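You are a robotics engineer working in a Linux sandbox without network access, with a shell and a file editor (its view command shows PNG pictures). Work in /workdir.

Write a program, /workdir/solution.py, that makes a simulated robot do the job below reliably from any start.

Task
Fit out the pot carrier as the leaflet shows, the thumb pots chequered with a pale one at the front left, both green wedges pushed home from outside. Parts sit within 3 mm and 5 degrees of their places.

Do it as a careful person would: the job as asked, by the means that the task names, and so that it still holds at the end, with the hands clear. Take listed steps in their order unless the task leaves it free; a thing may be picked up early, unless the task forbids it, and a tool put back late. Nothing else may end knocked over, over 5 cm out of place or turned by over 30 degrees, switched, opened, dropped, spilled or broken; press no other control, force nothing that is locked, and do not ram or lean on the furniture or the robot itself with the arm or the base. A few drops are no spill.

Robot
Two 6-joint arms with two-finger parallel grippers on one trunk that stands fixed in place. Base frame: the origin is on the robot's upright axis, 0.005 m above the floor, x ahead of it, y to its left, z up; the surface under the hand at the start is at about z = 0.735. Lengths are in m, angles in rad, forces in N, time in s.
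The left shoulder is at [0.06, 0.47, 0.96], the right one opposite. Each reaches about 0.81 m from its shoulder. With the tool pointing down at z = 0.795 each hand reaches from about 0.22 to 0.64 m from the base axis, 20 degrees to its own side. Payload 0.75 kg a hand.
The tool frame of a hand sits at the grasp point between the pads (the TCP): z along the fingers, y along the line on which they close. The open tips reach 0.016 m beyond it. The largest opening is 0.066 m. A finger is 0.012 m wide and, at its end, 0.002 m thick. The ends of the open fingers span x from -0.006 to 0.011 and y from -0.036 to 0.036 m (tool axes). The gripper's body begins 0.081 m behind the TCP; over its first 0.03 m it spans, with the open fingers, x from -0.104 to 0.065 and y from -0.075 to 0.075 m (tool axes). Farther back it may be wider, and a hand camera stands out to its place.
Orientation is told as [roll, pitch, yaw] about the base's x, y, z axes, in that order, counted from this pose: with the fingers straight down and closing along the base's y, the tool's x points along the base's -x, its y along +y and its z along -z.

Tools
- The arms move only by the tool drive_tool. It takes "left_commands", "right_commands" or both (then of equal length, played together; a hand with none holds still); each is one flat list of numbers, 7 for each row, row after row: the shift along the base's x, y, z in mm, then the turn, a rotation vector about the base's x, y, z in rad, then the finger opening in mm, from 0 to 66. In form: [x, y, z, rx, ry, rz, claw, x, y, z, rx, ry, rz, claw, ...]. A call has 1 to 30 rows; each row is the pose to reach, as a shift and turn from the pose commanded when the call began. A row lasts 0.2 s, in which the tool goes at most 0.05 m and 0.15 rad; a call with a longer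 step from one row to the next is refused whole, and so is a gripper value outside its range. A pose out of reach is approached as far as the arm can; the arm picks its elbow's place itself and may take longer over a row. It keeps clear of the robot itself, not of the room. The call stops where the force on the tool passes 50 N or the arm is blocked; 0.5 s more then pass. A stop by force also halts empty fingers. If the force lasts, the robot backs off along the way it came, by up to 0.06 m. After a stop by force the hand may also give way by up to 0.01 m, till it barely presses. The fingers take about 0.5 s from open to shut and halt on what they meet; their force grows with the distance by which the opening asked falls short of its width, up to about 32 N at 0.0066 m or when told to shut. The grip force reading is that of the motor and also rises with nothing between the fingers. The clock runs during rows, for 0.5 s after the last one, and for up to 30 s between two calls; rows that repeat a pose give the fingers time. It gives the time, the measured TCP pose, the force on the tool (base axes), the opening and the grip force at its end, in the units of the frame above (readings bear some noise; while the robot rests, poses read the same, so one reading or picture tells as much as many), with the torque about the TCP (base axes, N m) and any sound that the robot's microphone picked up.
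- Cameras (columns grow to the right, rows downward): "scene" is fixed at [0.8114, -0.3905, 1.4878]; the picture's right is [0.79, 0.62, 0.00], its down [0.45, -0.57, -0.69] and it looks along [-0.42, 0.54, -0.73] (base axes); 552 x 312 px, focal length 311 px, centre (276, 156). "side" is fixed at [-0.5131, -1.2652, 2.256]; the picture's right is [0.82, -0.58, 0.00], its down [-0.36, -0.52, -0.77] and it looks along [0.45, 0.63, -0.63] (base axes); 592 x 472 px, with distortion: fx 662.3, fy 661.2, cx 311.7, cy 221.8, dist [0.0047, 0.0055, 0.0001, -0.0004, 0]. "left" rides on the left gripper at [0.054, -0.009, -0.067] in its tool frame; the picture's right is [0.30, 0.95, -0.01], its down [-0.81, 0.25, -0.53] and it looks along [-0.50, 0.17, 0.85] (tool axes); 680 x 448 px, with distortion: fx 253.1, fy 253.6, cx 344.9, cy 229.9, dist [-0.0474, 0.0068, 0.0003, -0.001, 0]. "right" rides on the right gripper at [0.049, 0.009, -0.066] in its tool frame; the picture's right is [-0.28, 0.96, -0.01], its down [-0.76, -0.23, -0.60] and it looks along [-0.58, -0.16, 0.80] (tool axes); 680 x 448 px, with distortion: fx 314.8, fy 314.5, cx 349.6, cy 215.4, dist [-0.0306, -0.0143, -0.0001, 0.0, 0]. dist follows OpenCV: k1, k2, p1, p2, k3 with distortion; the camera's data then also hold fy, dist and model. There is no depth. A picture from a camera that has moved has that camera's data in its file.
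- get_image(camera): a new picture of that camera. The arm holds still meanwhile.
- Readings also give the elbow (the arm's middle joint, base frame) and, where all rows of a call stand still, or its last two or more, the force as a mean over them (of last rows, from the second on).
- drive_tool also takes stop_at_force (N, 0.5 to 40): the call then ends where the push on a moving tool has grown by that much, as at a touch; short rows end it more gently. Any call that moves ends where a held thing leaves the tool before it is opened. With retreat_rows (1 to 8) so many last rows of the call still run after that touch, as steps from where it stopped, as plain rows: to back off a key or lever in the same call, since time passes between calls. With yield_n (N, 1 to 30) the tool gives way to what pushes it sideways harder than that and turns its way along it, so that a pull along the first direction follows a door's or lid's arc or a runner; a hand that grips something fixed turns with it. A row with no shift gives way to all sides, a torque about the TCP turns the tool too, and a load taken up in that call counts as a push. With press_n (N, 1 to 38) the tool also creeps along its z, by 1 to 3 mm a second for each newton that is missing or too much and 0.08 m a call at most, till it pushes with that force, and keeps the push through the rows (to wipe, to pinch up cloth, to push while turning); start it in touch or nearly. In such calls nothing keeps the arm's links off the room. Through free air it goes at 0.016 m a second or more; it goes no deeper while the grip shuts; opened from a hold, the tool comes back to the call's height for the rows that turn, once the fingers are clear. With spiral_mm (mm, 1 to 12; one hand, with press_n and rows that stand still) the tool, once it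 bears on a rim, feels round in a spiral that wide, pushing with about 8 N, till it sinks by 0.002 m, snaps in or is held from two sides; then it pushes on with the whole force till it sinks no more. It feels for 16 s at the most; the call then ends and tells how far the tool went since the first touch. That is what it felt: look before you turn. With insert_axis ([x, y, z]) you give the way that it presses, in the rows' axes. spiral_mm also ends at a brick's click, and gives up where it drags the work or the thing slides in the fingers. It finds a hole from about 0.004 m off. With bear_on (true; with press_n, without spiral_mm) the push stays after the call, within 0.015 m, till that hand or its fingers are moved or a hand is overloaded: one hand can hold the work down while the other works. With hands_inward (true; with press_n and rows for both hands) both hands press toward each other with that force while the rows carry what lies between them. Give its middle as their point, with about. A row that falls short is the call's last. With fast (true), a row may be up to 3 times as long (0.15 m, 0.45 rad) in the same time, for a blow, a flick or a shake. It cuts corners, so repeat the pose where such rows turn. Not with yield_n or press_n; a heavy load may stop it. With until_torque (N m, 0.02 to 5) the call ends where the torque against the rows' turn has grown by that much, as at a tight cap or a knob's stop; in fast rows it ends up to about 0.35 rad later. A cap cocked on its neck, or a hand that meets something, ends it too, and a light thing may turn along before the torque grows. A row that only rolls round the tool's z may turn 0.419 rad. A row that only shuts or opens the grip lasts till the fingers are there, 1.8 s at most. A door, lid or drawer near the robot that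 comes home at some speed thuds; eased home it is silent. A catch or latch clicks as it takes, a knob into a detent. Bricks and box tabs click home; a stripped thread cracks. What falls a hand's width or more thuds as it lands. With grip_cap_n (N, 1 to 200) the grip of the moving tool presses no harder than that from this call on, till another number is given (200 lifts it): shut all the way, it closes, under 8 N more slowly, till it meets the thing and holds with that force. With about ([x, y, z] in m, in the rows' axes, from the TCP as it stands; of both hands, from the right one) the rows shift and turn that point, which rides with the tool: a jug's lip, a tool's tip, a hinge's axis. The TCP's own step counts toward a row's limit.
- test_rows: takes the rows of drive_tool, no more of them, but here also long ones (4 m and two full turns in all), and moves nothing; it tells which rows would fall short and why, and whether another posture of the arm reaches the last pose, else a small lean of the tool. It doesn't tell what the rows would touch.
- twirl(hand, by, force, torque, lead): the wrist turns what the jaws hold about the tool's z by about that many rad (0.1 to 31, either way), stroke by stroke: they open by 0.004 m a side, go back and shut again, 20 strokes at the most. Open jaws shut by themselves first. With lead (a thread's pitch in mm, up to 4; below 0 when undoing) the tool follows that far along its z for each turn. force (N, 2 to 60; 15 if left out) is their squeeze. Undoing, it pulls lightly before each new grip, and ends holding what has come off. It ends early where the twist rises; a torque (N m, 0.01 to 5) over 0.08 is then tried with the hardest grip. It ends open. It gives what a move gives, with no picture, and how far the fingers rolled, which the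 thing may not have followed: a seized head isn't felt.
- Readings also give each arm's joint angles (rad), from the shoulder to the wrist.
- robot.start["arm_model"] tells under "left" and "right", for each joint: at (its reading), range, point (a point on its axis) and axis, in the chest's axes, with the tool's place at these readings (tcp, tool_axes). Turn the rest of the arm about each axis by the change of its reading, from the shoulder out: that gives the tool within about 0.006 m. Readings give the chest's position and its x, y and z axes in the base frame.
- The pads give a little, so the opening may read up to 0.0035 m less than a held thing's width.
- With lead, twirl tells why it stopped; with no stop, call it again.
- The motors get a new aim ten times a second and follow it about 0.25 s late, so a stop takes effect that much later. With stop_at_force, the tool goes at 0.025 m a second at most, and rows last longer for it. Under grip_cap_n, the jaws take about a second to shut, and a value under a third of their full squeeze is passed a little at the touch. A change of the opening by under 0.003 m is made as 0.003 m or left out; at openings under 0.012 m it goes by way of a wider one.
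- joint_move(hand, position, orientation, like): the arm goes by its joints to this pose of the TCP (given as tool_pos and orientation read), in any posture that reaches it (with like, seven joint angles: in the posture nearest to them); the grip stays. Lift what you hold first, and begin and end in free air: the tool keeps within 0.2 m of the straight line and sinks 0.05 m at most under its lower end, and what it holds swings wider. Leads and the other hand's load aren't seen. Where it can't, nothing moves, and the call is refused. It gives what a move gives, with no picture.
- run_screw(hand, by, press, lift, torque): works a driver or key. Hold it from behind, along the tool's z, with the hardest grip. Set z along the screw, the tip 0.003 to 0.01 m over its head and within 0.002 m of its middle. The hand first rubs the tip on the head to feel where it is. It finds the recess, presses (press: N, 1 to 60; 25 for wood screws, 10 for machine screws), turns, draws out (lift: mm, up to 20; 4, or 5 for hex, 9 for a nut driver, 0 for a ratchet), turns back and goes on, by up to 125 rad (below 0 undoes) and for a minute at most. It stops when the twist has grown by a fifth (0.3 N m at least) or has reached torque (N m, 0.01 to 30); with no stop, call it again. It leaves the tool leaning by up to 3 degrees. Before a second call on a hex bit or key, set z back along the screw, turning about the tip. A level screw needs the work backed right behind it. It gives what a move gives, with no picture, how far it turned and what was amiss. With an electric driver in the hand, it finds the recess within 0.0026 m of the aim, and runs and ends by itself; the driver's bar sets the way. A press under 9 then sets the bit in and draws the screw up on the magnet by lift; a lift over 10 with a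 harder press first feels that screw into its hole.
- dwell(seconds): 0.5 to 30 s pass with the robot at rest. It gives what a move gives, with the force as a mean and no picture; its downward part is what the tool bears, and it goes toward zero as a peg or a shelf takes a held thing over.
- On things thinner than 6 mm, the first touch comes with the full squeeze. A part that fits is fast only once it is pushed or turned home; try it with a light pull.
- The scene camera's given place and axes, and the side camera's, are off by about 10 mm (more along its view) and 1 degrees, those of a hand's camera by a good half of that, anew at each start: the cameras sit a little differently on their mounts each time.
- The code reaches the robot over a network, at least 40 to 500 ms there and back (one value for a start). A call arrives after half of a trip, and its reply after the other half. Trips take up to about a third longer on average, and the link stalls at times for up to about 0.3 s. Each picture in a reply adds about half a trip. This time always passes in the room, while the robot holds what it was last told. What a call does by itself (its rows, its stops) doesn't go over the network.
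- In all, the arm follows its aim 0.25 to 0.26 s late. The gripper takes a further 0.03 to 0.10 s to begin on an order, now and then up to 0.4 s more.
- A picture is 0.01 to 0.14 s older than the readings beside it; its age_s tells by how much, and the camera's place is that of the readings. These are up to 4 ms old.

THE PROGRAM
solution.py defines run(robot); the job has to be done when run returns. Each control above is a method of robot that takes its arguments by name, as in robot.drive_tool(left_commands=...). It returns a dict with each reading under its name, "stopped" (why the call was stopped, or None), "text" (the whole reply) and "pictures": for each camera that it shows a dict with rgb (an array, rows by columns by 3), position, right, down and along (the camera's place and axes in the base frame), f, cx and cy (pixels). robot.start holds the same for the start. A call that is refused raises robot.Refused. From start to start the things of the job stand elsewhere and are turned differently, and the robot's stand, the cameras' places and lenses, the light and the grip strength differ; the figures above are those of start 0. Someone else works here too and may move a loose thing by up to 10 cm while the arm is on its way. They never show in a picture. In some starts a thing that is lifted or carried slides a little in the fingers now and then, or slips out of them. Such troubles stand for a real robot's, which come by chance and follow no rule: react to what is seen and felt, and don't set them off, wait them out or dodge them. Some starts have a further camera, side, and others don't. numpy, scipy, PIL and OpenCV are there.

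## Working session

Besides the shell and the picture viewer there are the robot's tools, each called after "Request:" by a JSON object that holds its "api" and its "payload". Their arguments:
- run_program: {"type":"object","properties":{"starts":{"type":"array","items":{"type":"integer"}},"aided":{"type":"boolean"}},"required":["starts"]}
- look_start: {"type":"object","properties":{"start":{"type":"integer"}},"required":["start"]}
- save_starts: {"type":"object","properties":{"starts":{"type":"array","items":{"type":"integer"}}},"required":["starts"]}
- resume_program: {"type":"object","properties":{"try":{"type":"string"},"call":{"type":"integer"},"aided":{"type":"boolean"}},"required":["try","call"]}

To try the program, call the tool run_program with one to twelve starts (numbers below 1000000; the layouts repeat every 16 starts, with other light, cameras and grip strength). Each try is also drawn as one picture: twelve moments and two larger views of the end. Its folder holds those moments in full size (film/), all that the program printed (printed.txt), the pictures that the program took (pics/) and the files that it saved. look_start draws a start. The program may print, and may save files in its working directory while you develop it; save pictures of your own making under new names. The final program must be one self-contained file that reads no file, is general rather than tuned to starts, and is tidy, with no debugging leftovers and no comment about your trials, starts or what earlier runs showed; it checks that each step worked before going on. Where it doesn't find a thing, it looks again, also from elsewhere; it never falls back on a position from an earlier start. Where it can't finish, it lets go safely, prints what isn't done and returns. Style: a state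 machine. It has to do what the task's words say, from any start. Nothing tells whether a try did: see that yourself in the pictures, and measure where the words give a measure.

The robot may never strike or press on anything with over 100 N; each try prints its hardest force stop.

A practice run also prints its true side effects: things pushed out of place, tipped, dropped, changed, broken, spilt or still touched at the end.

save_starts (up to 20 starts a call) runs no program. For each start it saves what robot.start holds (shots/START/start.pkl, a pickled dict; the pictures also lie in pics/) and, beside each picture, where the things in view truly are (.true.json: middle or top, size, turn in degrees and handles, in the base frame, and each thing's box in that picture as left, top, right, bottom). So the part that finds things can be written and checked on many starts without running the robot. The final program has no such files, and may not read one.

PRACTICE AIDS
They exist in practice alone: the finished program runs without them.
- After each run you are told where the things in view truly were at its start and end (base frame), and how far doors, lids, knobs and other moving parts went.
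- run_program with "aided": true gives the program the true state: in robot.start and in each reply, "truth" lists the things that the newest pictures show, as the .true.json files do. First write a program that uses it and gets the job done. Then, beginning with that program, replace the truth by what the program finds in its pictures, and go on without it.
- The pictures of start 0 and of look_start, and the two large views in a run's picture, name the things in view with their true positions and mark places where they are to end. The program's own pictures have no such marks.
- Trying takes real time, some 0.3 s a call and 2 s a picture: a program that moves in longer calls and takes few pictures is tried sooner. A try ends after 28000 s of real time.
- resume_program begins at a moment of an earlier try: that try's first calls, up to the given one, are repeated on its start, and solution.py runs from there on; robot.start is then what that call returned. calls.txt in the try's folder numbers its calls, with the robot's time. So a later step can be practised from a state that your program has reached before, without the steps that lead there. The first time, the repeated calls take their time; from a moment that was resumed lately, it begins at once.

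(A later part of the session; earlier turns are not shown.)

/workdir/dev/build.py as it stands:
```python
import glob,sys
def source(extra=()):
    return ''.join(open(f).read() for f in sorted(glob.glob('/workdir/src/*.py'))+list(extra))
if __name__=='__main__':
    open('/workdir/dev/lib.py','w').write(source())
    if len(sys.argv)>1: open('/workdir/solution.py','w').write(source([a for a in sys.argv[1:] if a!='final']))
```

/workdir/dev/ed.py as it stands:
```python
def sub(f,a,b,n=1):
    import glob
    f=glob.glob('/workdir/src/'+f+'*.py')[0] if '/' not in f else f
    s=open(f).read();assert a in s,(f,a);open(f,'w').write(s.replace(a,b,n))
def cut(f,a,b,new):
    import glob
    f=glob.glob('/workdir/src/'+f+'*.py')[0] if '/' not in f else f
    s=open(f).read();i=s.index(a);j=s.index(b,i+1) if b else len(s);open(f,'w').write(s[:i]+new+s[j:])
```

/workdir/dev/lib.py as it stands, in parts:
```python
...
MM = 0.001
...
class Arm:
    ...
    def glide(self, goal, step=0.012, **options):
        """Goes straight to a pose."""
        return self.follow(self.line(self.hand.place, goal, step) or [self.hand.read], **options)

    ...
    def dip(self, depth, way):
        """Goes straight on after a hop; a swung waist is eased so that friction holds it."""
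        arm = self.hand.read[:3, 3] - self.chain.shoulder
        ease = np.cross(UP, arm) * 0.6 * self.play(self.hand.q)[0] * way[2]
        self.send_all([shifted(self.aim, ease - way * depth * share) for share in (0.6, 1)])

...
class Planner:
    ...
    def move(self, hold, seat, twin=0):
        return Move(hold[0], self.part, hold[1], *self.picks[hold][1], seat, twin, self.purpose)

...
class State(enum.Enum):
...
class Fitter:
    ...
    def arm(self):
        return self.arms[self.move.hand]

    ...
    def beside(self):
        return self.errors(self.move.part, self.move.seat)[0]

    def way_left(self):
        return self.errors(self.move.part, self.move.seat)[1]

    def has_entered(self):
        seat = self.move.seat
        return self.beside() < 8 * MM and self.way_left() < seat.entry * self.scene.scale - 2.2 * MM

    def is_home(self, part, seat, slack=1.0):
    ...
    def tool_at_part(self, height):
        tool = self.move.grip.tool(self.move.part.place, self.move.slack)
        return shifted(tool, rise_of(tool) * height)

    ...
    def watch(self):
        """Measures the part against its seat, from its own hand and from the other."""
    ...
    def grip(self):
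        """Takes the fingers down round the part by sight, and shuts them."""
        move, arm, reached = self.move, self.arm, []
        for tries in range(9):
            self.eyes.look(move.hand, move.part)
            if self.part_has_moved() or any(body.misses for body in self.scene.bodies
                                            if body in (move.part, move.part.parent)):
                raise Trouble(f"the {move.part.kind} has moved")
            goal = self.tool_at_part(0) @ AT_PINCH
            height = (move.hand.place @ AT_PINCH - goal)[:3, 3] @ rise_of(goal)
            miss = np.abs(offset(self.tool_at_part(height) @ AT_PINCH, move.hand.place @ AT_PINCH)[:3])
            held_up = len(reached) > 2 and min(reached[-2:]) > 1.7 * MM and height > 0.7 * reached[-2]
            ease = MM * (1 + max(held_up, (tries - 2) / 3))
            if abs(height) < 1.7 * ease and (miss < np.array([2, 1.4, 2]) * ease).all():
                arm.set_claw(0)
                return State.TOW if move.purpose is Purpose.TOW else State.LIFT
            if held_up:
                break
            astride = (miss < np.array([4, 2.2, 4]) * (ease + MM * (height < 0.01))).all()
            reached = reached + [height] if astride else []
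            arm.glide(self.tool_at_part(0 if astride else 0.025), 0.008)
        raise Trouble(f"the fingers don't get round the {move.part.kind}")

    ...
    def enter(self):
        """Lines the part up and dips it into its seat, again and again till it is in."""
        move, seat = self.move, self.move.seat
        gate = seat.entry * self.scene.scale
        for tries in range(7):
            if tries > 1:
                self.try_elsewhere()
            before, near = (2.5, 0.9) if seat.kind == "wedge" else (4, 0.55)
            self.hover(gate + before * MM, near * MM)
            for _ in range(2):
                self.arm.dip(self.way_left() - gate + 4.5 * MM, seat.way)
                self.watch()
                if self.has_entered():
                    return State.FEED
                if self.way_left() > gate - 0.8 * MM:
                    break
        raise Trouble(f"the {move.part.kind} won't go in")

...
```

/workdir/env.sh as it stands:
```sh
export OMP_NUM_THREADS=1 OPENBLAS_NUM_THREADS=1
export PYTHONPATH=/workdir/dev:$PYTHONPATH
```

```bash
cd /workdir && cat src/g_plan.py
```

```text
# ---------------------------------------------------------------- seats, grips and plans

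class Seat:
    """Where a part is to be set down: its pose on a parent, and the way in.

    The part comes from the direction `way`. Its gates are the distances from home, in mm of the
    drawings, at which it has to enter a narrow opening.
    """

    def __init__(self, name, kind, parent, home, gates=(), way=UP, pale=None):
        self.name, self.kind, self.parent, self.home = name, kind, parent, home
        self.gates, self.own_way, self.pale = np.array(gates) * MM, np.array(way, float), pale
        self.entry = max(self.gates, default=(RIM - FLOOR) * MM * (parent.kind == "carrier"))
        self.tight = len(gates) > 0
        self.part, self.tries = None, 0

    @property
    def way(self):
        return self.parent.place[:3, :3] @ self.own_way

    def places(self, scale):
        """All the poses in which the part looks as it should."""
        homes = [self.home @ twin for twin in twins(self.kind)]
        return [self.parent.place @ pose(home[:3, 3] * scale, home[:3, :3]) for home in homes]

    def twin_of(self, place):
        return np.argmax([np.trace((inv(home) @ place)[:3, :3]) for home in self.places(1)])

    def nearest(self, place, scale):
        return self.places(scale)[self.twin_of(place)]


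@functools.lru_cache(None)
def twins(kind):
    """The turns that leave a part as it looks."""
    rolled = pose(UP * SOLIDS[kind].high[2], rot_x(np.pi))
    others = {"wedge": [rolled], "handle": [HALF_TURN, rolled, HALF_TURN @ rolled]}
    return [np.eye(4)] + others.get(kind, [HALF_TURN])


def leaflet_steps(carrier):
    """The carrier's seats in the leaflet's order."""
    def seat(name, kind, x, y, z, yaw, *gates, **more):
        return Seat(name, kind, carrier, flat_pose(x * MM, y * MM, z * MM, yaw), gates, **more)

    seats = [seat("long divider", "long divider", 0, 0, FLOOR, 0, RIM - FLOOR)]
    for name, x in (("middle", 0), ("left", -PITCH), ("right", PITCH)):
        seats.append(seat(name + " short divider", "short divider", x, 0, FLOOR, np.pi / 2,
                          RIM - FLOOR, NOTCH))
    seats.append(seat("sign", "sign", 0, SIGN_SLOT, FLOOR, 0, RIM - FLOOR))
    for pale, column in itertools.product((True, False), range(4)):
        front = (column % 2 == 0) == pale
        name = f"{'pale' if pale else 'dark'} pot {column + 1} at the {'front' if front else 'back'}"
        seats.append(seat(name, "pot", (column - 1.5) * PITCH, PITCH / (-2 if front else 2), FLOOR,
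                          0, pale=pale))
    seats.append(seat("handle", "handle", 0, 0, SHOULDER_TOP, 0, TENON_TOP - 1 - SHOULDER_TOP))
    for name, side in (("left", -1), ("right", 1)):
        seats.append(seat(name + " wedge", "wedge", side * (POST_OUT + WEDGE_NECK), 0,
                          SHOULDER_TOP + HANDLE_THICK, np.pi * (side > 0), 27.1, way=(side, 0, 0)))
    return seats


PINCH = np.array([TIP_MIDDLE, 0, TIP - 4]) * MM
AT_PINCH = pose(PINCH)


class Purpose(enum.Enum):
    CARRY = enum.auto()
    TOW = enum.auto()
    HAND_OVER = enum.auto()


class Grip:
    """A way to hold a part. The finger ends reach down to `foot` and close along `across`."""

    def __init__(self, foot, across, up, tilt, width, cost):
        self.width, self.cost = width, cost + (tilt / (50 * DEG)) ** 2
        self.point = foot + up * (4 * np.cos(tilt) + 5.3 * abs(np.sin(tilt))) * MM
        along = rot_exp(across * tilt) @ -up
        rot = np.array([np.cross(across, along), across, along]).T
        self.local = pose(self.point - rot @ PINCH, rot)

    def tool(self, place, slack):
        """The tool's pose where the closing fingers have yet to turn the part by the slack."""
        point, across = apply(place, self.point), place[:3, :3] @ self.local[:3, 1]
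        axis = unit(np.cross(UP, across)) if self.width < 0.01 else UP
        return pose(point, rot_exp(axis * slack)) @ pose(-point) @ place @ self.local


def carrying_sites(kind):
    """Where a part can be held: foot, closing line, width and cost."""
    return {
        "long divider": [((x, 0, 15), Y_AXIS, 7.8, (x / 45) ** 2)
                         for x in (-80, -42, -20, 20, 42, 80)],
        "short divider": [((x, 0, z), Y_AXIS, 7.8, (x / 45) ** 2 + (z - 15) / 2)
                          for x in (-42, -26, 0, 26, 42) for z in (15, 21.5)],
        "sign": [((x, 0, SIGN_HIGH - 12.5), Y_AXIS, 3.9, (x / 20) ** 2) for x in (-14, 0, 14)],
        "pot": [((0, 0, POT_RIM - depth), across, width - depth / 6, (20 - depth) / 6)
                for across, width in ((X_AXIS, 43), (Y_AXIS, 44)) for depth in (12, 20)],
        "handle": [((x, 0, 2.5), Y_AXIS, 33.8, (x / 22) ** 2) for x in (-40, -18, 0, 18, 40)],
        "wedge": [((-16, 0, 2.8), Y_AXIS, 19.6, 0)],
    }[kind]


def towing_sites(kind):
    if kind == "handle":
        return [((x, 0, 2.5), Y_AXIS, 33.8, 0) for x in (-157, -115, 115, 157)]
    return [((x, 0, TENON_TOP - 13), *how) for x in (-134.4, 134.4)
            for how in ((Y_AXIS, 20, 0), (X_AXIS, 10, 3))]


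def fallen_sites(kind, up):
    if kind == "pot":
        return [(UP * 17 - up * 3, across, 35, 0) for across in (X_AXIS, Y_AXIS) if not across @ up]
    half_long, half_thick, high = SOLIDS[kind].high / MM
    spots = {"sign": (12, 22), "short divider": (22, 36, 50), "long divider": (20, 42, 84)}[kind]
    sites = [((x * side, 0, high / 2), UP, high, (x / 45) ** 2) for x in spots for side in (1, -1)]
    if kind == "sign":
        sites += [((0, 0, z), X_AXIS, 2 * half_long, 2) for z in (8, 20, 32, 46)]
    return [(foot - up * 0.5 * half_thick, *how) for foot, *how in sites]


def has_fallen(part):
    return part.kind in TOPPLED and part.place[2, 2] < np.cos(45 * DEG)


def grips_for(part, scale, purpose):
    kind, up = part.kind, UP
    if purpose is Purpose.HAND_OVER:
        up = max((X_AXIS, -X_AXIS, Y_AXIS, -Y_AXIS, -UP) if kind == "pot" else (Y_AXIS, -Y_AXIS),
                 key=lambda side: side @ part.place[2, :3])
        sites = fallen_sites(kind, up)
    else:
        sites = towing_sites(kind) if purpose is Purpose.TOW else carrying_sites(kind)
    grips = [Grip(np.array(foot) * MM * scale, across * flip, up, tilt * DEG, width * MM * scale, cost)
             for foot, across, width, cost in sites
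             for flip in (1, -1) for tilt in (-55, 55, *range(-60, 61, 10))]
    for grip in grips if kind == "wedge" else ():
        lean_over_tenon = max(0, 0.1 - grip.local[0, 2])
        grip.cost += (lean_over_tenon / 0.4) ** 2
    underside = min(part.solid.corners @ up)
    return [grip for grip in grips if min(apply(grip.local, PALM.corners) @ up) > underside + 0.009]


class Move:
    """One hand takes a part with a grip and sets it into a seat, tows it there or hands it on."""

    def __init__(self, hand, part, grip, slack, opening, seat, twin, purpose):
        self.hand, self.part, self.grip, self.slack = hand, part, grip, slack
        self.opening, self.seat, self.twin, self.purpose = opening, seat, twin, purpose
        self.start, self.hold, self.troubles = part.place, grip.local @ AT_PINCH, 0

    def shapes(self, scene):
        """The room that the move takes at both of its ends."""
        place, chain = self.seat.places(scene.scale)[self.twin], self.hand.chain
        return (chain.shapes(self.grip.tool(self.start, self.slack), self.opening)
                + chain.shapes(place @ self.grip.local, self.opening)
                + [scene.shape(self.part, place)])


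def rise_of(tool):
    """The steepest way up that stays in the plane between the fingers."""
    return unit(UP - tool[:3, 1] * tool[2, 1])


def table_seat(scene, kind, place):
    local = inv(scene.table.place) @ place
    return Seat("table", kind, scene.table, pose(local[:3, 3] / scene.scale, local[:3, :3]))


def strain_along(hand, tools, way, spare=0.0):
    moved = tools.copy()
    moved[..., :3, 3] += way
    return np.maximum(hand.chain.strain(tools, spare), hand.chain.strain(moved, spare))


LET_GO, RACK = 0.011, 0.018
NO_PLAN = (np.inf, None)


class Planner:
    """Weighs the ways to move one part by the arm's posture and by the room that the hand has.

    A hold is a hand with a grip. Movable bodies may be in the way, at a price.
    """

    def __init__(self, scene, part, movable=(), purpose=Purpose.CARRY):
        self.scene, self.part, self.movable, self.purpose = scene, part, movable, purpose
        self.others = scene.shapes([part, *movable])
        self.holds = list(itertools.product(scene.hands.values(),
                                            grips_for(part, scene.scale, purpose)))
        loose = scene.shape(part).corners()[:, 2].min() < scene.table_z + 2.3 * MM
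        self.slacks = (0, -10, 10, -20, 20, -28, 28, -36, 36) if loose else (0, -7, 7)
        if purpose is not Purpose.CARRY or part.kind == "handle":
            self.slacks = (0,)
        self.spare = 0.003 * isinstance(part.parent, Hand)

    def in_the_way(self, shapes):
        return [body for body in self.movable
                if clearance(shapes, [self.scene.shape(body)], 0.008) < 0.008]

    def crowding(self, hand, tool, gap, place):
        scene, spare, own = self.scene, self.spare, [self.scene.shape(self.part, place)]
        shapes = hand.chain.shapes(tool, gap)
        body = room_for(scene, shapes[2:], self.others + own, 0.025)
        if body + spare < 0.005 or (not spare and clearance(shapes[:2], own, 0.003) < 0.003):
            return np.inf
        fingers = clearance(shapes[:2], self.others, 0.007)
        corners = np.concatenate([shape.corners() for shape in shapes[:2]]) - UP * scene.table_z
        if min(fingers - 0.0005, corners[:, 2].min()) + spare < 0:
            return np.inf
        on_rack = corners[:, 2] < np.minimum(RACK, scene.ground.height[scene.ground.cells(corners)])
        return (((0.025 - body) / 0.01) ** 2 + ((0.007 - fingers) / 0.004) ** 2
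                + 30 * scene.ground.risk(shapes[2], scene.table_z) + 0.25 * on_rack.sum()
                + 7 * len(self.in_the_way(shapes + own)))

    def pick(self, hand, grip):
        """The cost of taking the part where it is, with the best slack and opening."""
        options, place = [], self.part.place
        for slack in np.array(self.slacks) * DEG:
            cost = strain_along(hand, grip.tool(place, slack), UP * 0.01) + abs(slack) / (6 * DEG)
            cost += (slack / (14 * DEG)) ** 2 * (self.part.kind == "pot")
            options += [(cost + extra, (slack, min(OPEN, grip.width + 2 * margin * MM)))
                        for margin, extra in ((13, 0), (9, 0.2), (5.5, 0.8), (3.8, 2.5))]
        return cheapest(options, lambda o: self.crowding(hand, grip.tool(place, o[0]), o[1], place))

    def put(self, hand, grip, seat):
        """The cost of setting the part into a seat, and which way round that is best done."""
        places = seat.places(self.scene.scale)
        costs = strain_along(hand, places @ grip.local, seat.way * (seat.entry + 0.012), self.spare)
        return cheapest(zip(costs, itertools.count()), lambda k: self.crowding(
            hand, places[k] @ grip.local, grip.width + LET_GO, places[k]))

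    def distrust(self, hand, grip):
        """A cost for holds like those with which this part has given trouble."""
        ways = [offset(failed.local, grip.local) / np.repeat((0.015, 0.3), 3)
                for its_hand, failed in self.part.failed_holds if its_hand is hand]
        return sum(3 * np.exp(-way @ way) for way in ways)

    def picks(self):
        """Cost, slack and opening for each hold that can take the part where it is."""
        found = {hold: self.pick(*hold) for hold in self.holds}
        return {hold: (cost + hold[1].cost + self.distrust(*hold), how)
                for hold, (cost, how) in found.items() if how}

    def move(self, hold, seat, twin=0):
        return Move(hold[0], self.part, hold[1], *self.picks[hold][1], seat, twin, self.purpose)

    def direct(self, seat):
        """The cost of the best single move into the seat, and that move."""
        put = functools.lru_cache(None)(lambda hold: self.put(*hold, seat))
        options = [(cost, hold) for hold, (cost, _) in self.picks.items()]
        cost, hold = cheapest(options, lambda hold: 1.5 * put(hold)[0])
        return (cost, self.move(hold, seat, put(hold)[1])) if hold else NO_PLAN

    def free_places(self):
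        """Poses at which the part may stand on bare table."""
        scene, ground = self.scene, self.scene.ground
        room = ground.room(self.others)
        places = np.array([flat_pose(x, y, scene.table_z, yaw)
                           for x, y in ground.spots[::2, ::2][room[::2, ::2] > 0.025]
                           for yaw in np.arange(0, 2 * np.pi, np.pi / 8)]).reshape(-1, 4, 4)
        outline = self.part.solid.outline[::3] * scene.scale
        spare = room[ground.cells(outline @ places[:, :2, :3].transpose(0, 2, 1)
                                  + places[:, None, :2, 3])].min(1)
        return places[spare > 0.012], (0.02 / spare[spare > 0.012]) ** 2

    def best_stop(self, *stages, keep_off=()):
        """The best pose on the table for a hold of each stage: cost, pose and the first hold.

        A stage gives the cost so far for each of its holds.
        """
        places, bounds = self.free_places()
        apart = np.linalg.norm(places - self.part.place, axis=1)
        bounds += 2 * apart[:, 3]
        if not self.spare:
            bounds[(apart[:, 3] < 0.015) & (apart[:, 0] < 0.25)] = np.inf
        tables = []
        for costs in stages:
            holds = sorted(costs, key=costs.get)[:20]
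            table = np.array([costs[hand, grip] + strain_along(hand, places @ grip.local, UP * 0.03)
                              for hand, grip in holds]).reshape(len(holds), len(places))
            bounds += table.min(0, initial=np.inf)
            tables.append((holds, table))

        def chosen(k):
            for holds, table in tables:
                options = [(table[h, k] - table[:, k].min(), holds[h])
                           for h in np.argsort(table[:, k])[:3]]
                yield cheapest(options, lambda hold: self.crowding(
                    hold[0], places[k] @ hold[1].local, min(OPEN, hold[1].width + 0.02), places[k]))

        def further_cost(k):
            if clearance([self.scene.shape(self.part, places[k])], keep_off, 0.04) < 0.04:
                return np.inf
            return sum(cost for cost, _ in chosen(k))

        cost, k = cheapest([(bounds[k], k) for k in np.argsort(bounds)[:1500]], further_cost)
        if k is None:
            return np.inf, None, None
        return cost, table_seat(self.scene, self.part.kind, places[k]), next(chosen(k))[1]

    def onto_table(self, *later_stages, keep_off=()):
        firsts = {hold: cost for hold, (cost, _) in self.picks.items()}
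        cost, stop, hold = self.best_stop(firsts, *later_stages, keep_off=keep_off)
        return (cost + 2.5, self.move(hold, stop)) if stop else NO_PLAN

    def puts(self, seat):
        return {hold: 1.5 * self.put(*hold, seat)[0] + hold[1].cost for hold in self.holds}

    def by_way_of_table(self, seat):
        """The cost of the best pair of moves with a stop on the table, and the first of them."""
        return self.onto_table(self.puts(seat)) if self.picks else NO_PLAN


def best_of(plans):
    return min(plans, key=lambda plan: plan[0], default=NO_PLAN)


class Meeting:
    """Weighs the poses in mid-air at which one hand can take a fallen part over from the other."""

    def __init__(self, scene, part, seat):
        self.scene, self.part, self.planner = scene, part, Planner(scene, part)
        self.takes = {hold: min(cost, 8 + hold[1].cost)
                      for hold, cost in self.planner.puts(seat).items()}
        random = np.random.default_rng(len(part.failed_holds))
        turns = Rotation.from_quat(random.normal(size=(40000, 4))).as_matrix()
        self.places = np.array([
            pose(random.uniform((0.3, -0.2, 0.17), (0.55, 0.2, 0.35)) + UP * scene.table_z, turn)
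            for turn in turns[turns[:, 2, 2] > 0.5]])

    @staticmethod
    def opening(grip):
        return min(OPEN, grip.width + 0.02)

    def best(self, giver, grip):
        """For the giver's grip: the cost, and the part's pose with the taker's grip."""
        scene, taker = self.scene, self.scene.other_hand(giver)
        strains = giver.chain.strain(self.places @ grip.local)
        places, strains, options = self.places[strains < 6], strains[strains < 6], []
        for (hand, taking), cost in self.takes.items():
            if hand is taker:
                costs = cost + strains + strain_along(taker, places @ taking.local, UP * 0.03)
                options += [(costs[k], (places[k], taking)) for k in np.argsort(costs)[:3]]

        def crowding(option):
            place, taking = option
            tool, load = place @ taking.local, [scene.shape(self.part, place)]
            gives = giver.chain.shapes(place @ grip.local, grip.width + LET_GO)
            takes = [shape for height in (0, 0.03) for shape in taker.chain.shapes(
                shifted(tool, rise_of(tool) * height), self.opening(taking))]
            apart = min(clearance(gives, takes, 0.015), clearance(load, takes[2:4], 0.015),
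                        room_for(scene, gives + takes + load, self.planner.others, 0.045) / 3)
            return ((0.015 - apart) / 0.005) ** 2 if apart > 0.004 else np.inf

        return cheapest(options, crowding)


def plan_handover(scene, part, seat, movable):
    """The cost of picking a fallen part up and handing it over, and the move that picks it up."""
    planner, meeting = Planner(scene, part, movable, Purpose.HAND_OVER), Meeting(scene, part, seat)
    options = sorted(planner.picks, key=lambda hold: planner.picks[hold][0])[:16]
    cost, hold = cheapest([(planner.picks[hold][0], hold) for hold in options],
                          lambda hold: meeting.best(*hold)[0] / 2)
    return (cost, planner.move(hold, seat)) if hold else NO_PLAN


def plan_transfer(scene, parts, seat, movable=()):
    planners = [Planner(scene, part, movable) for part in parts if not has_fallen(part)]
    if not planners:
        return plan_handover(scene, parts[0], seat, movable)
    best = best_of(planner.direct(seat) for planner in planners)
    if best[0] > 7:
        easiest = min(planners, key=lambda planner: best_of(planner.picks.values())[0])
        best = best_of([best, easiest.by_way_of_table(seat)])
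    return best


def plan_clearing(scene, parts, seat):
    """A move that takes a pot out of the way of one of these parts."""
    movable = [pot for pot in scene.of_kind("pot") if pot.parent is scene.table and pot not in parts]
    cost, wanted = plan_transfer(scene, parts, seat, movable) if movable else NO_PLAN
    if wanted is None:
        return NO_PLAN
    room = wanted.shapes(scene)
    more, move = best_of(Planner(scene, pot).onto_table(keep_off=room)
                         for pot in Planner(scene, wanted.part, movable).in_the_way(room))
    return cost + max(0, more - 7), move


def plan_tows(scene, part, places):
    """For each pose that the part is free to be towed to, the cost and the move."""
    planner, here = Planner(scene, part, purpose=Purpose.TOW), scene.shape(part)
    others = [scene.shape(body) for body in scene.bodies if part not in (body, body.parent)]
    bare = (scene.ground.room([]) > 0.012) | scene.ground.under(here)
    least = [clearance([here], [other], 0.008) - 0.001 for other in others]

    def is_free(place):
        shape = scene.shape(part, place)
        return bare[scene.ground.under(shape)].all() and all(
            clearance([shape], [other], room) >= room for other, room in zip(others, least))

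    for place in places:
        cost, hold = best_of((cost + hand.chain.strain(place @ grip.local), (hand, grip))
                             for (hand, grip), (cost, _) in planner.picks.items())
        if cost < np.inf and all(is_free(between(part.place, place, k / 5)) for k in range(1, 6)):
            way, (hand, grip) = offset(part.place, place), hold
            cost += planner.crowding(hand, place @ grip.local, grip.width + LET_GO, place)
            far = (np.hypot(*way[:2]) / 0.04) ** 2 + (way[5] / (15 * DEG)) ** 2
            yield (cost + (4 + far if part.kind == "carrier" else 2 + far / 5),
                   planner.move(hold, table_seat(scene, part.kind, place)))


def plan_towing(scene, parts, seat):
    """A tow of the carrier or the handle that brings the seat within reach or frees the part."""
    here = seat.parent.place
    options = list(plan_tows(scene, seat.parent, [
        shifted(here, (x, y, 0)) @ flat_pose(0, 0, 0, turn * DEG) for turn in range(-20, 21, 10)
        for x in (0, -0.03, -0.06, -0.1) for y in (-0.06, -0.03, 0, 0.03, 0.06, 0.1) if x or y or turn]))
    if seat.kind == "handle" and parts[0].parent is scene.table:
        options += plan_tows(scene, parts[0], [
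            parts[0].place @ flat_pose(along, aside, 0, turn * DEG) for turn in (-7, 0, 7)
            for along in (-0.08, 0, 0.08) for aside in (-0.04, -0.02, 0, 0.02, 0.04)])

    def after(option, rest_of_cost):
        cost, move = option
        with scene.supposing(move.part, move.seat.places(scene.scale)[0]):
            return cost + rest_of_cost(), move

    def roughly():
        planner = Planner(scene, parts[0])
        planner.holds, planner.slacks = planner.holds[::2], (0,)
        return min(best_of(planner.picks.values())[0], 20) + min(planner.puts(seat).values())

    likeliest = sorted(options, key=lambda option: after(option, roughly)[0])[:4]
    return best_of(after(option, lambda: plan_transfer(scene, parts, seat)[0]) for option in likeliest)


def plan_move(scene, parts, seat):
    """The cost of bringing one of these parts to the seat, and the next move toward that."""
    best = NO_PLAN
    for plan in (plan_transfer, plan_clearing, plan_towing):
        if best[0] > 12:
            best = best_of([best, plan(scene, parts, seat)])
    return best
```

```bash
cd /workdir && . env.sh && python3 - <<'E'
import sys; sys.path.insert(0,'dev')
from ed import *
sub('i_','''            arm.glide(self.tool_at_part(0 if astride else 0.025), 0.008)
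''','''            if not arm.glide(self.tool_at_part(0 if astride else 0.025), 0.008):
                break
''')
sub('i_','''    def has_entered(self):
        seat = self.move.seat
        return self.beside() < 8 * MM and self.way_left() < seat.entry * self.scene.scale - 2.2 * MM
''','''    def has_entered(self, depth=2.2 * MM):
        gate = self.move.seat.entry * self.scene.scale
        return self.beside() < 8 * MM and self.way_left() < gate - depth
''')
sub('i_','''            for _ in range(2):
                self.arm.dip(self.way_left() - gate + 4.5 * MM, seat.way)
                self.watch()
                if self.has_entered():
                    return State.FEED
                if self.way_left() > gate - 0.8 * MM:
                    break
''','''            for depth in (2.2 * MM, 1.2 * MM):
                self.arm.dip(self.way_left() - gate + 4.5 * MM, seat.way)
                self.watch()
                if self.has_entered(depth):
                    return State.FEED
                if not self.has_entered(0.7 * MM):
                    break
''')
E
for d in runs/018_* runs/019_*; do echo -n "$d: "; grep -h "PICK sign" $d/trace.txt | cut -c1-90 | tr '\n' ';'; echo; done
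```

```text
runs/018_start40: 307 PICK sign -> sign left at [0.274 0.445 0.746] x 0 tilt 20 slack 0 open 30 cpu 62;
runs/018_start41: 259 PICK sign -> sign left at [0.336 0.433 0.744] x 0 tilt 0 slack 0 open 30 cpu 54;
runs/018_start42: 346 PICK sign -> sign left at [0.264 0.422 0.752] x 0 tilt 10 slack 0 open 30 cpu 78;
runs/018_start43: 227 PICK sign -> sign left at [0.242 0.503 0.753] x 0 tilt 0 slack 7 open 30 cpu 58;
runs/018_start45: 294 PICK sign -> sign left at [0.277 0.485 0.751] x 0 tilt 20 slack 0 open 30 cpu 61;
runs/018_start46: 269 PICK sign -> sign left at [0.271 0.489 0.745] x 0 tilt 20 slack 0 open 30 cpu 66;
runs/018_start47: 226 PICK sign -> sign left at [0.312 0.466 0.745] x 0 tilt 20 slack 0 open 30 cpu 55;244 PICK sign -> sign left at [0.313 0.466 0.755] x 0 tilt 0 slack 0 open 30 cpu 56;
runs/018_start49: 220 PICK sign -> sign left at [0.396 0.475 0.739] x 0 tilt 0 slack 0 open 30 cpu 43;228 PICK sign -> sign left at [0.396 0.475 0.74 ] x 0 tilt 0 slack 0 open 30 cpu 43;
runs/019_start48: 292 PICK sign -> sign left at [0.283 0.449 0.738] x 0 tilt 20 slack 0 open 30 cpu 64;
runs/019_start50: 242 PICK sign -> sign left at [0.294 0.51  0.751] x 0 tilt 0 slack 0 open 30 cpu 62;
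runs/019_start51: 256 PICK sign -> sign left at [0.302 0.49  0.741] x 0 tilt 30 slack 0 open 30 cpu 68;
runs/019_start52: 276 PICK sign -> sign left at [0.372 0.459 0.742] x 0 tilt 0 slack 0 open 30 cpu 60;
runs/019_start53: 232 PICK sign -> sign left at [0.353 0.419 0.749] x 0 tilt 10 slack 0 open 30 cpu 72;
runs/019_start54: 339 PICK sign -> sign left at [0.347 0.422 0.748] x 0 tilt 10 slack -7 open 30 cpu 62;
runs/019_start55: 312 PICK sign -> sign left at [0.335 0.447 0.748] x 0 tilt 20 slack 0 open 30 cpu 70;
runs/019_start60: 271 PICK sign -> sign left at [0.27  0.481 0.754] x 0 tilt 20 slack 0 open 30 cpu 61;
```

```bash
cd /workdir && . env.sh && python3 dev/build.py dev/hooks.py dev/rec.py && python3 -c "import ast;ast.parse(open('solution.py').read())" && df -h . | tail -1 && du -sh runs && cat dev/rec.py && cat dev/tt.py
```

```text
/dev/vda        252G   12G   70G  15% /
7.6G	runs


# ---- dev recorder
import pickle as _pk, time as _tm, traceback as _tb
np.set_printoptions(suppress=True, linewidth=200)
class _Rec:
    def __init__(s, robot):
        s.r = robot; s.start = robot.start; s.Refused = robot.Refused; s.f = open('log.pkl', 'wb'); s.n = 0; s.wall = 0
        s.put('start', {}, robot.start)
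    def put(s, name, kw, r):
        e = {k: v for k, v in r.items() if k != 'pictures'}
        e['pictures'] = {c: {k: v for k, v in p.items() if k != 'rgb'} for c, p in r.get('pictures', {}).items()}
        e.update(call=name, kw=kw, n=s.n); _pk.dump(e, s.f); s.f.flush()
    def __getattr__(s, name):
        def f(**kw):
            t = _tm.time(); s.n += 1; r = getattr(s.r, name)(**kw); s.wall += _tm.time() - t; s.put(name, kw, r); return r
        return f
_run = run
def run(robot):
    global REC
    REC = _Rec(robot); t = _tm.time()
    try: _run(REC)
    except Exception: print(_tb.format_exc()[-1500:])
    print('calls', REC.n, 'wall %.0f robot %.0f cpu %.0f' % (_tm.time() - t, REC.wall, _tm.process_time()))
# tt.py run start name from to : truth of things with that name where it changes, with gaps
import sys,rp
L=rp.load(sys.argv[1],sys.argv[2]);last={}
for e in L[int(sys.argv[4]):int(sys.argv[5])+1]:
    for i,t in enumerate(t for t in e.get('truth',[]) if sys.argv[3] in t['name']):
        v=(t['centre'],t['yaw'],t['tilt'])
        if last.get(i)!=v: print(e['n'],i,*v,'gap %.1f %.1f'%(e['left_finger_gap']*1e3,e['right_finger_gap']*1e3) if 'left_finger_gap' in e else '')
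        last[i]=v
```

Request:
{"api": "run_program", "payload": {"starts": [80,81,82,83,84,85,86,87], "aided": true}}

```text
start 80: the program ran to its end; ended at 1287 s after 830 calls; force stops 0; side effects: none; picture: runs/022_start80/film.png
truly, at the start (base frame, m): pot carrier middle [0.472, 0.152, 0.812], turned -90.0 degrees; long divider middle [0.451, 0.384, 0.754], turned 1.0 degrees; black sign middle [0.284, 0.447, 0.766], turned -89.0 degrees; short divider middle [0.332, 0.482, 0.75], turned 118.0 degrees; short divider middle [0.634, 0.538, 0.75], turned -79.0 degrees; short divider middle [0.595, 0.262, 0.75], turned -81.0 degrees; pale thumb pot middle [0.291, -0.017, 0.769], turned -68.0 degrees; dark thumb pot middle [0.57, -0.071, 0.769], turned -164.0 degrees; dark thumb pot middle [0.403, -0.127, 0.769], turned -84.0 degrees; pale thumb pot middle [0.407, -0.048, 0.769], turned -67.0 degrees; pale thumb pot middle [0.475, -0.122, 0.769], turned -89.0 degrees; dark thumb pot middle [0.474, -0.028, 0.769], turned -89.0 degrees; dark thumb pot middle [0.61, -0.156, 0.769], turned -42.0 degrees; pale thumb pot middle [0.318, -0.135, 0.769], turned 77.0 degrees; carrier handle middle [0.359, 0.172, 0.741], turned -86.0 degrees; locking wedge middle [0.291, 0.239, 0.739], turned -98.0 degrees
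truly, at the end (base frame, m): pot carrier middle [0.472, 0.148, 0.812], turned -88.0 degrees; long divider middle [0.476, 0.147, 0.758], turned -88.0 degrees; black sign middle [0.407, 0.145, 0.77], turned -88.0 degrees; short divider middle [0.476, 0.147, 0.758], turned 2.0 degrees; short divider middle [0.478, 0.087, 0.758], turned -178.0 degrees; short divider middle [0.475, 0.208, 0.758], turned 2.0 degrees; pale thumb pot middle [0.444, 0.237, 0.776], turned 92.0 degrees; dark thumb pot middle [0.448, 0.057, 0.776], turned -87.0 degrees; dark thumb pot middle [0.504, 0.239, 0.776], turned 92.0 degrees; pale thumb pot middle [0.507, 0.178, 0.776], turned 91.0 degrees; pale thumb pot middle [0.509, 0.057, 0.776], turned -88.0 degrees; dark thumb pot middle [0.445, 0.176, 0.776], turned -89.0 degrees; dark thumb pot middle [0.508, 0.117, 0.776], turned -89.0 degrees; pale thumb pot middle [0.448, 0.117, 0.776], turned 91.0 degrees; carrier handle middle [0.476, 0.148, 0.863], turned -89.0 degrees; locking wedge middle [0.48, 0.017, 0.873], turned 92.0 degrees
The pot carrier is fitted out.
calls 830 wall 1521 robot 1357 cpu 131

start 81: the program ran to its end; ended at 1703 s after 1062 calls; force stops 0; side effects: none; picture: runs/022_start81/film.png
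truly, at the start (base frame, m): pot carrier middle [0.541, 0.16, 0.811], turned -91.0 degrees; long divider middle [0.548, 0.395, 0.755], turned -5.0 degrees; black sign middle [0.389, 0.477, 0.767], turned -95.0 degrees; short divider middle [0.675, 0.356, 0.751], turned -8.0 degrees; short divider middle [0.759, 0.444, 0.751], turned 170.0 degrees; short divider middle [0.645, 0.495, 0.751], turned -77.0 degrees; pale thumb pot middle [0.542, -0.193, 0.769], turned -88.0 degrees; dark thumb pot middle [0.338, -0.078, 0.769], turned -103.0 degrees; dark thumb pot middle [0.472, -0.163, 0.769], turned -90.0 degrees; pale thumb pot middle [0.476, -0.069, 0.769], turned -109.0 degrees; pale thumb pot middle [0.528, -0.017, 0.769], turned -1.0 degrees; dark thumb pot middle [0.393, 0.0, 0.769], turned 68.0 degrees; dark thumb pot middle [0.591, -0.088, 0.769], turned -96.0 degrees; pale thumb pot middle [0.641, -0.003, 0.769], turned -86.0 degrees; carrier handle middle [0.429, 0.205, 0.742], turned -92.0 degrees; locking wedge middle [0.516, 0.352, 0.741], turned -83.0 degrees
truly, at the end (base frame, m): pot carrier middle [0.542, 0.178, 0.811], turned -100.0 degrees; long divider middle [0.546, 0.177, 0.759], turned -100.0 degrees; black sign middle [0.479, 0.189, 0.771], turned 81.0 degrees; short divider middle [0.546, 0.177, 0.759], turned -10.0 degrees; short divider middle [0.537, 0.119, 0.759], turned 171.0 degrees; short divider middle [0.556, 0.236, 0.759], turned 170.0 degrees; pale thumb pot middle [0.532, 0.27, 0.777], turned -101.0 degrees; dark thumb pot middle [0.523, 0.212, 0.777], turned 81.0 degrees; dark thumb pot middle [0.57, 0.143, 0.777], turned 80.0 degrees; pale thumb pot middle [0.581, 0.202, 0.777], turned -100.0 degrees; pale thumb pot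 middle [0.513, 0.153, 0.777], turned -100.0 degrees; dark thumb pot middle [0.59, 0.261, 0.777], turned -100.0 degrees; dark thumb pot middle [0.503, 0.095, 0.777], turned -100.0 degrees; pale thumb pot middle [0.561, 0.085, 0.777], turned -100.0 degrees; carrier handle middle [0.546, 0.178, 0.861], turned -100.0 degrees; locking wedge middle [0.525, 0.051, 0.871], turned 80.0 degrees
grip: the pot has moved
approach: the pot is no longer where it was
The pot carrier is fitted out.
calls 1062 wall 1887 robot 1706 cpu 155

start 82: the program ran to its end; ended at 1212 s after 772 calls; force stops 0; side effects: none; picture: runs/022_start82/film.png
truly, at the start (base frame, m): pot carrier middle [0.471, 0.221, 0.825], turned -118.0 degrees; long divider middle [0.45, 0.425, 0.767], turned -7.0 degrees; black sign middle [0.294, 0.512, 0.78], turned -97.0 degrees; short divider middle [0.393, 0.476, 0.766], turned 176.0 degrees; short divider middle [0.615, 0.488, 0.763], turned -145.0 degrees; short divider middle [0.381, 0.587, 0.763], turned 114.0 degrees; pale thumb pot middle [0.554, -0.124, 0.782], turned -104.0 degrees; dark thumb pot middle [0.244, -0.094, 0.782], turned -140.0 degrees; dark thumb pot middle [0.347, -0.032, 0.782], turned -96.0 degrees; pale thumb pot middle [0.327, -0.11, 0.782], turned 168.0 degrees; pale thumb pot middle [0.409, -0.037, 0.782], turned -98.0 degrees; dark thumb pot middle [0.351, 0.036, 0.782], turned -110.0 degrees; dark thumb pot middle [0.246, 0.006, 0.782], turned -74.0 degrees; pale thumb pot middle [0.517, 0.051, 0.782], turned -83.0 degrees; carrier handle middle [0.325, 0.226, 0.754], turned -99.0 degrees; locking wedge middle [0.267, 0.285, 0.753], turned -94.0 degrees
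truly, at the end (base frame, m): pot carrier middle [0.469, 0.22, 0.825], turned -118.0 degrees; long divider middle [0.474, 0.218, 0.771], turned 63.0 degrees; black sign middle [0.412, 0.25, 0.784], turned 63.0 degrees; short divider middle [0.502, 0.272, 0.771], turned 153.0 degrees; short divider middle [0.474, 0.218, 0.771], turned 153.0 degrees; short divider middle [0.445, 0.163, 0.771], turned -28.0 degrees; pale thumb pot middle [0.458, 0.122, 0.79], turned -117.0 degrees; dark thumb pot middle [0.487, 0.177, 0.79], turned -118.0 degrees; dark thumb pot middle [0.543, 0.284, 0.79], turned 62.0 degrees; pale thumb pot middle [0.515, 0.231, 0.79], turned -118.0 degrees; pale thumb pot middle [0.49, 0.313, 0.79], turned 63.0 degrees; dark thumb pot middle [0.404, 0.151, 0.79], turned 62.0 degrees; dark thumb pot middle [0.46, 0.26, 0.79], turned -118.0 degrees; pale thumb pot middle [0.432, 0.206, 0.79], turned 63.0 degrees; carrier handle middle [0.473, 0.218, 0.877], turned 62.0 degrees; locking wedge middle [0.412, 0.101, 0.887], turned 62.0 degrees
grip: the pot has moved
The pot carrier is fitted out.
calls 772 wall 1454 robot 1280 cpu 132

start 83: the program ran to its end; ended at 1382 s after 871 calls; force stops 0; side effects: none; picture: runs/022_start83/film.png
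truly, at the start (base frame, m): pot carrier middle [0.5, 0.206, 0.815], turned 77.0 degrees; long divider middle [0.456, 0.4, 0.756], turned -7.0 degrees; black sign middle [0.3, 0.487, 0.769], turned -97.0 degrees; short divider middle [0.461, 0.445, 0.756], turned -7.0 degrees; short divider middle [0.532, 0.526, 0.752], turned -95.0 degrees; short divider middle [0.348, 0.59, 0.752], turned 60.0 degrees; pale thumb pot middle [0.278, -0.003, 0.771], turned -102.0 degrees; dark thumb pot middle [0.242, -0.129, 0.771], turned -70.0 degrees; dark thumb pot middle [0.354, -0.117, 0.771], turned 132.0 degrees; pale thumb pot middle [0.52, -0.094, 0.771], turned -116.0 degrees; pale thumb pot middle [0.416, 0.02, 0.771], turned -85.0 degrees; dark thumb pot middle [0.438, -0.108, 0.771], turned -112.0 degrees; dark thumb pot middle [0.354, -0.018, 0.771], turned -102.0 degrees; pale thumb pot middle [0.515, -0.178, 0.771], turned -109.0 degrees; carrier handle middle [0.356, 0.206, 0.743], turned -107.0 degrees; locking wedge middle [0.289, 0.331, 0.741], turned -84.0 degrees
truly, at the end (base frame, m): pot carrier middle [0.499, 0.205, 0.815], turned 77.0 degrees; long divider middle [0.495, 0.206, 0.76], turned -103.0 degrees; black sign middle [0.563, 0.19, 0.773], turned 77.0 degrees; short divider middle [0.495, 0.205, 0.76], turned -13.0 degrees; short divider middle [0.509, 0.266, 0.76], turned -13.0 degrees; short divider middle [0.481, 0.145, 0.76], turned -13.0 degrees; pale thumb pot middle [0.504, 0.108, 0.779], turned -103.0 degrees; dark thumb pot middle [0.518, 0.169, 0.779], turned -103.0 degrees; dark thumb pot middle [0.473, 0.243, 0.779], turned -103.0 degrees; pale thumb pot middle [0.485, 0.303, 0.779], turned -103.0 degrees; pale thumb pot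 middle [0.458, 0.182, 0.779], turned -103.0 degrees; dark thumb pot middle [0.544, 0.29, 0.779], turned -103.0 degrees; dark thumb pot middle [0.445, 0.122, 0.779], turned -103.0 degrees; pale thumb pot middle [0.532, 0.228, 0.779], turned -103.0 degrees; carrier handle middle [0.494, 0.206, 0.867], turned -103.0 degrees; locking wedge middle [0.465, 0.076, 0.878], turned 77.0 degrees
enter: the short divider has slid in the fingers
grip: the pot has moved
approach: the pot is no longer where it was
The pot carrier is fitted out.
calls 871 wall 1623 robot 1451 cpu 136

start 84: the program ran to its end; ended at 1578 s after 1000 calls; force stops 0; side effects: none; picture: runs/022_start84/film.png
truly, at the start (base frame, m): pot carrier middle [0.551, 0.155, 0.814], turned -109.0 degrees; long divider middle [0.582, 0.557, 0.754], turned 178.0 degrees; black sign middle [0.372, 0.46, 0.77], turned -94.0 degrees; short divider middle [0.53, 0.319, 0.754], turned -156.0 degrees; short divider middle [0.622, 0.376, 0.756], turned -3.0 degrees; short divider middle [0.429, 0.521, 0.754], turned 129.0 degrees; pale thumb pot middle [0.612, -0.134, 0.772], turned -80.0 degrees; dark thumb pot middle [0.444, -0.182, 0.772], turned -90.0 degrees; dark thumb pot middle [0.521, -0.076, 0.772], turned -106.0 degrees; pale thumb pot middle [0.461, -0.022, 0.772], turned -70.0 degrees; pale thumb pot middle [0.517, -0.155, 0.772], turned -108.0 degrees; dark thumb pot middle [0.369, -0.021, 0.772], turned -93.0 degrees; dark thumb pot middle [0.438, -0.112, 0.772], turned -77.0 degrees; pale thumb pot middle [0.62, -0.016, 0.772], turned -99.0 degrees; carrier handle middle [0.423, 0.201, 0.745], turned -100.0 degrees; locking wedge middle [0.359, 0.216, 0.744],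 turned 68.0 degrees
truly, at the end (base frame, m): pot carrier middle [0.55, 0.17, 0.814], turned -106.0 degrees; long divider middle [0.554, 0.168, 0.762], turned 74.0 degrees; black sign middle [0.489, 0.186, 0.774], turned 74.0 degrees; short divider middle [0.555, 0.168, 0.762], turned 164.0 degrees; short divider middle [0.538, 0.111, 0.762], turned -16.0 degrees; short divider middle [0.57, 0.225, 0.762], turned -16.0 degrees; pale thumb pot middle [0.519, 0.149, 0.78], turned 73.0 degrees; dark thumb pot middle [0.575, 0.132, 0.78], turned -107.0 degrees; dark thumb pot middle [0.502, 0.091, 0.78], turned -106.0 degrees; pale thumb pot middle [0.593, 0.189, 0.78], turned 74.0 degrees; pale thumb pot middle [0.551, 0.262, 0.78], turned 73.0 degrees; dark thumb pot middle [0.609, 0.246, 0.78], turned 74.0 degrees; dark thumb pot middle [0.533, 0.204, 0.78], turned -106.0 degrees; pale thumb pot middle [0.559, 0.074, 0.78], turned -106.0 degrees; carrier handle middle [0.554, 0.169, 0.865], turned 74.0 degrees; locking wedge middle [0.519, 0.046, 0.875], turned 74.0 degrees
The pot carrier is fitted out.
calls 1000 wall 1855 robot 1654 cpu 166

start 85: the program ran to its end; ended at 302 s after 135 calls; force stops 0; side effects: none; picture: runs/022_start85/film.png
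truly, at the start (base frame, m): pot carrier middle [0.515, 0.149, 0.824], turned -98.0 degrees; long divider middle [0.512, 0.335, 0.765], turned -6.0 degrees; black sign middle [0.355, 0.418, 0.778], turned -96.0 degrees; short divider middle [0.609, 0.156, 0.761], turned -98.0 degrees; short divider middle [0.698, 0.359, 0.761], turned -115.0 degrees; short divider middle [0.546, 0.512, 0.761], turned 166.0 degrees; pale thumb pot middle [0.324, -0.107, 0.78], turned -98.0 degrees; dark thumb pot middle [0.572, -0.104, 0.78], turned -74.0 degrees; dark thumb pot middle [0.388, -0.175, 0.78], turned 62.0 degrees; pale thumb pot middle [0.401, -0.092, 0.78], turned -103.0 degrees; pale thumb pot middle [0.498, -0.059, 0.78], turned -127.0 degrees; dark thumb pot middle [0.504, -0.19, 0.78], turned -83.0 degrees; dark thumb pot middle [0.581, -0.208, 0.78], turned -123.0 degrees; pale thumb pot middle [0.398, -0.268, 0.78], turned -107.0 degrees; carrier handle middle [0.403, 0.132, 0.752], turned -95.0 degrees; locking wedge middle [0.319, 0.183, 0.75], turned -106.0 degrees
truly, at the end (base frame, m): pot carrier middle [0.517, 0.147, 0.824], turned -99.0 degrees; long divider middle [0.522, 0.146, 0.769], turned -99.0 degrees; black sign middle [0.355, 0.418, 0.778], turned -96.0 degrees; short divider middle [0.609, 0.156, 0.761], turned -98.0 degrees; short divider middle [0.522, 0.146, 0.769], turned 171.0 degrees; short divider middle [0.517, 0.487, 0.75], turned -93.0 degrees; pale thumb pot middle [0.324, -0.107, 0.78], turned -98.0 degrees; dark thumb pot middle [0.572, -0.104, 0.78], turned -74.0 degrees; dark thumb pot middle [0.388, -0.175, 0.78], turned 62.0 degrees; pale thumb pot middle [0.401, -0.092, 0.78], turned -103.0 degrees; pale thumb pot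 middle [0.498, -0.059, 0.78], turned -127.0 degrees; dark thumb pot middle [0.504, -0.19, 0.78], turned -83.0 degrees; dark thumb pot middle [0.581, -0.208, 0.78], turned -123.0 degrees; pale thumb pot middle [0.398, -0.268, 0.78], turned -107.0 degrees; carrier handle middle [0.403, 0.132, 0.752], turned -95.0 degrees; locking wedge middle [0.319, 0.183, 0.75], turned -106.0 degrees
carry: the left arm was stopped on its way
recover: the short divider is not in the fingers
There is no way left to fit the left short divider.
Not done: left short divider, right short divider, sign, pale pot 1 at the front, pale pot 2 at the back, pale pot 3 at the front, pale pot 4 at the back, dark pot 1 at the back, dark pot 2 at the front, dark pot 3 at the back, dark pot 4 at the front, handle, left wedge, right wedge
calls 135 wall 351 robot 257 cpu 57

start 86: the program ran to its end; ended at 1131 s after 795 calls; force stops 0; side effects: none; picture: runs/022_start86/film.png
truly, at the start (base frame, m): pot carrier middle [0.563, 0.171, 0.82], turned -71.0 degrees; long divider middle [0.517, 0.353, 0.764], turned 0.0 degrees; black sign middle [0.352, 0.421, 0.776], turned -90.0 degrees; short divider middle [0.517, 0.398, 0.764], turned 0.0 degrees; short divider middle [0.517, 0.443, 0.764], turned 0.0 degrees; short divider middle [0.663, 0.475, 0.76], turned 110.0 degrees; pale thumb pot middle [0.508, -0.21, 0.778], turned -94.0 degrees; dark thumb pot middle [0.365, -0.069, 0.778], turned -102.0 degrees; dark thumb pot middle [0.54, -0.053, 0.778], turned -141.0 degrees; pale thumb pot middle [0.367, -0.156, 0.778], turned -85.0 degrees; pale thumb pot middle [0.432, -0.173, 0.778], turned -71.0 degrees; dark thumb pot middle [0.633, -0.024, 0.778], turned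 88.0 degrees; dark thumb pot middle [0.623, -0.209, 0.778], turned -76.0 degrees; pale thumb pot middle [0.453, -0.073, 0.778], turned -86.0 degrees; carrier handle middle [0.402, 0.157, 0.751], turned -98.0 degrees; locking wedge middle [0.33, 0.149, 0.749], turned -118.0 degrees
truly, at the end (base frame, m): pot carrier middle [0.557, 0.165, 0.82], turned -69.0 degrees; long divider middle [0.562, 0.167, 0.767], turned 111.0 degrees; black sign middle [0.299, 0.42, 0.747], turned -91.0 degrees; short divider middle [0.541, 0.222, 0.767], turned -159.0 degrees; short divider middle [0.562, 0.167, 0.767], turned -159.0 degrees; short divider middle [0.583, 0.112, 0.767], turned -159.0 degrees; pale thumb pot middle [0.508, -0.21, 0.778], turned -94.0 degrees; dark thumb pot middle [0.365, -0.069, 0.778], turned -102.0 degrees; dark thumb pot middle [0.54, -0.053, 0.778], turned -141.0 degrees; pale thumb pot middle [0.367, -0.156, 0.778], turned -85.0 degrees; pale thumb pot middle [0.432, -0.173, 0.778], turned -71.0 degrees; dark thumb pot middle [0.633, -0.024, 0.778], turned 88.0 degrees; dark thumb pot middle [0.623, -0.209, 0.778], turned -76.0 degrees; pale thumb pot middle [0.453, -0.073, 0.778], turned -86.0 degrees; carrier handle middle [0.402, 0.157, 0.751], turned -98.0 degrees; locking wedge middle [0.33, 0.149, 0.749], turned -118.0 degrees
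grip: the sign has moved
grip: the sign has moved
grip: the sign has moved
enter: the sign won't go in
enter: the sign won't go in
enter: the sign won't go in
enter: the sign won't go in
enter: the sign won't go in
There is no way left to fit the sign.
Not done: sign, pale pot 1 at the front, pale pot 2 at the back, pale pot 3 at the front, pale pot 4 at the back, dark pot 1 at the back, dark pot 2 at the front, dark pot 3 at the back, dark pot 4 at the front, handle, left wedge, right wedge
calls 795 wall 1445 robot 1320 cpu 100

start 87: the program ran to its end; ended at 1266 s after 834 calls; force stops 0; side effects: none; picture: runs/022_start87/film.png
truly, at the start (base frame, m): pot carrier middle [0.48, 0.163, 0.818], turned -91.0 degrees; long divider middle [0.49, 0.371, 0.764], turned -4.0 degrees; black sign middle [0.33, 0.449, 0.775], turned -94.0 degrees; short divider middle [0.411, 0.469, 0.76], turned 93.0 degrees; short divider middle [0.357, 0.508, 0.76], turned -72.0 degrees; short divider middle [0.61, 0.336, 0.76], turned 15.0 degrees; pale thumb pot middle [0.526, -0.174, 0.777], turned -100.0 degrees; dark thumb pot middle [0.376, -0.027, 0.777], turned -72.0 degrees; dark thumb pot middle [0.308, -0.04, 0.777], turned -89.0 degrees; pale thumb pot middle [0.451, -0.021, 0.777], turned -5.0 degrees; pale thumb pot middle [0.448, -0.133, 0.777], turned -120.0 degrees; dark thumb pot middle [0.513, -0.003, 0.777], turned -82.0 degrees; dark thumb pot middle [0.313, -0.106, 0.777], turned 127.0 degrees; pale thumb pot middle [0.548, -0.08, 0.777], turned -118.0 degrees; carrier handle middle [0.381, 0.173, 0.751], turned -93.0 degrees; locking wedge middle [0.323, 0.165, 0.75], turned -93.0 degrees
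truly, at the end (base frame, m): pot carrier middle [0.485, 0.155, 0.818], turned -92.0 degrees; long divider middle [0.489, 0.155, 0.767], turned -92.0 degrees; black sign middle [0.424, 0.157, 0.779], turned -92.0 degrees; short divider middle [0.492, 0.212, 0.767], turned -2.0 degrees; short divider middle [0.487, 0.097, 0.767], turned 178.0 degrees; short divider middle [0.489, 0.154, 0.767], turned -2.0 degrees; pale thumb pot middle [0.46, 0.126, 0.785], turned 88.0 degrees; dark thumb pot middle [0.517, 0.125, 0.785], turned -92.0 degrees; dark thumb pot middle [0.461, 0.184, 0.785], turned 87.0 degrees; pale thumb pot middle [0.464, 0.242, 0.785], turned 88.0 degrees; pale thumb pot middle [0.519, 0.182, 0.785], turned -93.0 degrees; dark thumb pot middle [0.456, 0.069, 0.785], turned -93.0 degrees; dark thumb pot middle [0.521, 0.238, 0.785], turned -92.0 degrees; pale thumb pot middle [0.513, 0.067, 0.785], turned -93.0 degrees; carrier handle middle [0.489, 0.154, 0.867], turned -92.0 degrees; locking wedge middle [0.484, 0.031, 0.877], turned 88.0 degrees
The pot carrier is fitted out.
calls 834 wall 1528 robot 1355 cpu 132
```

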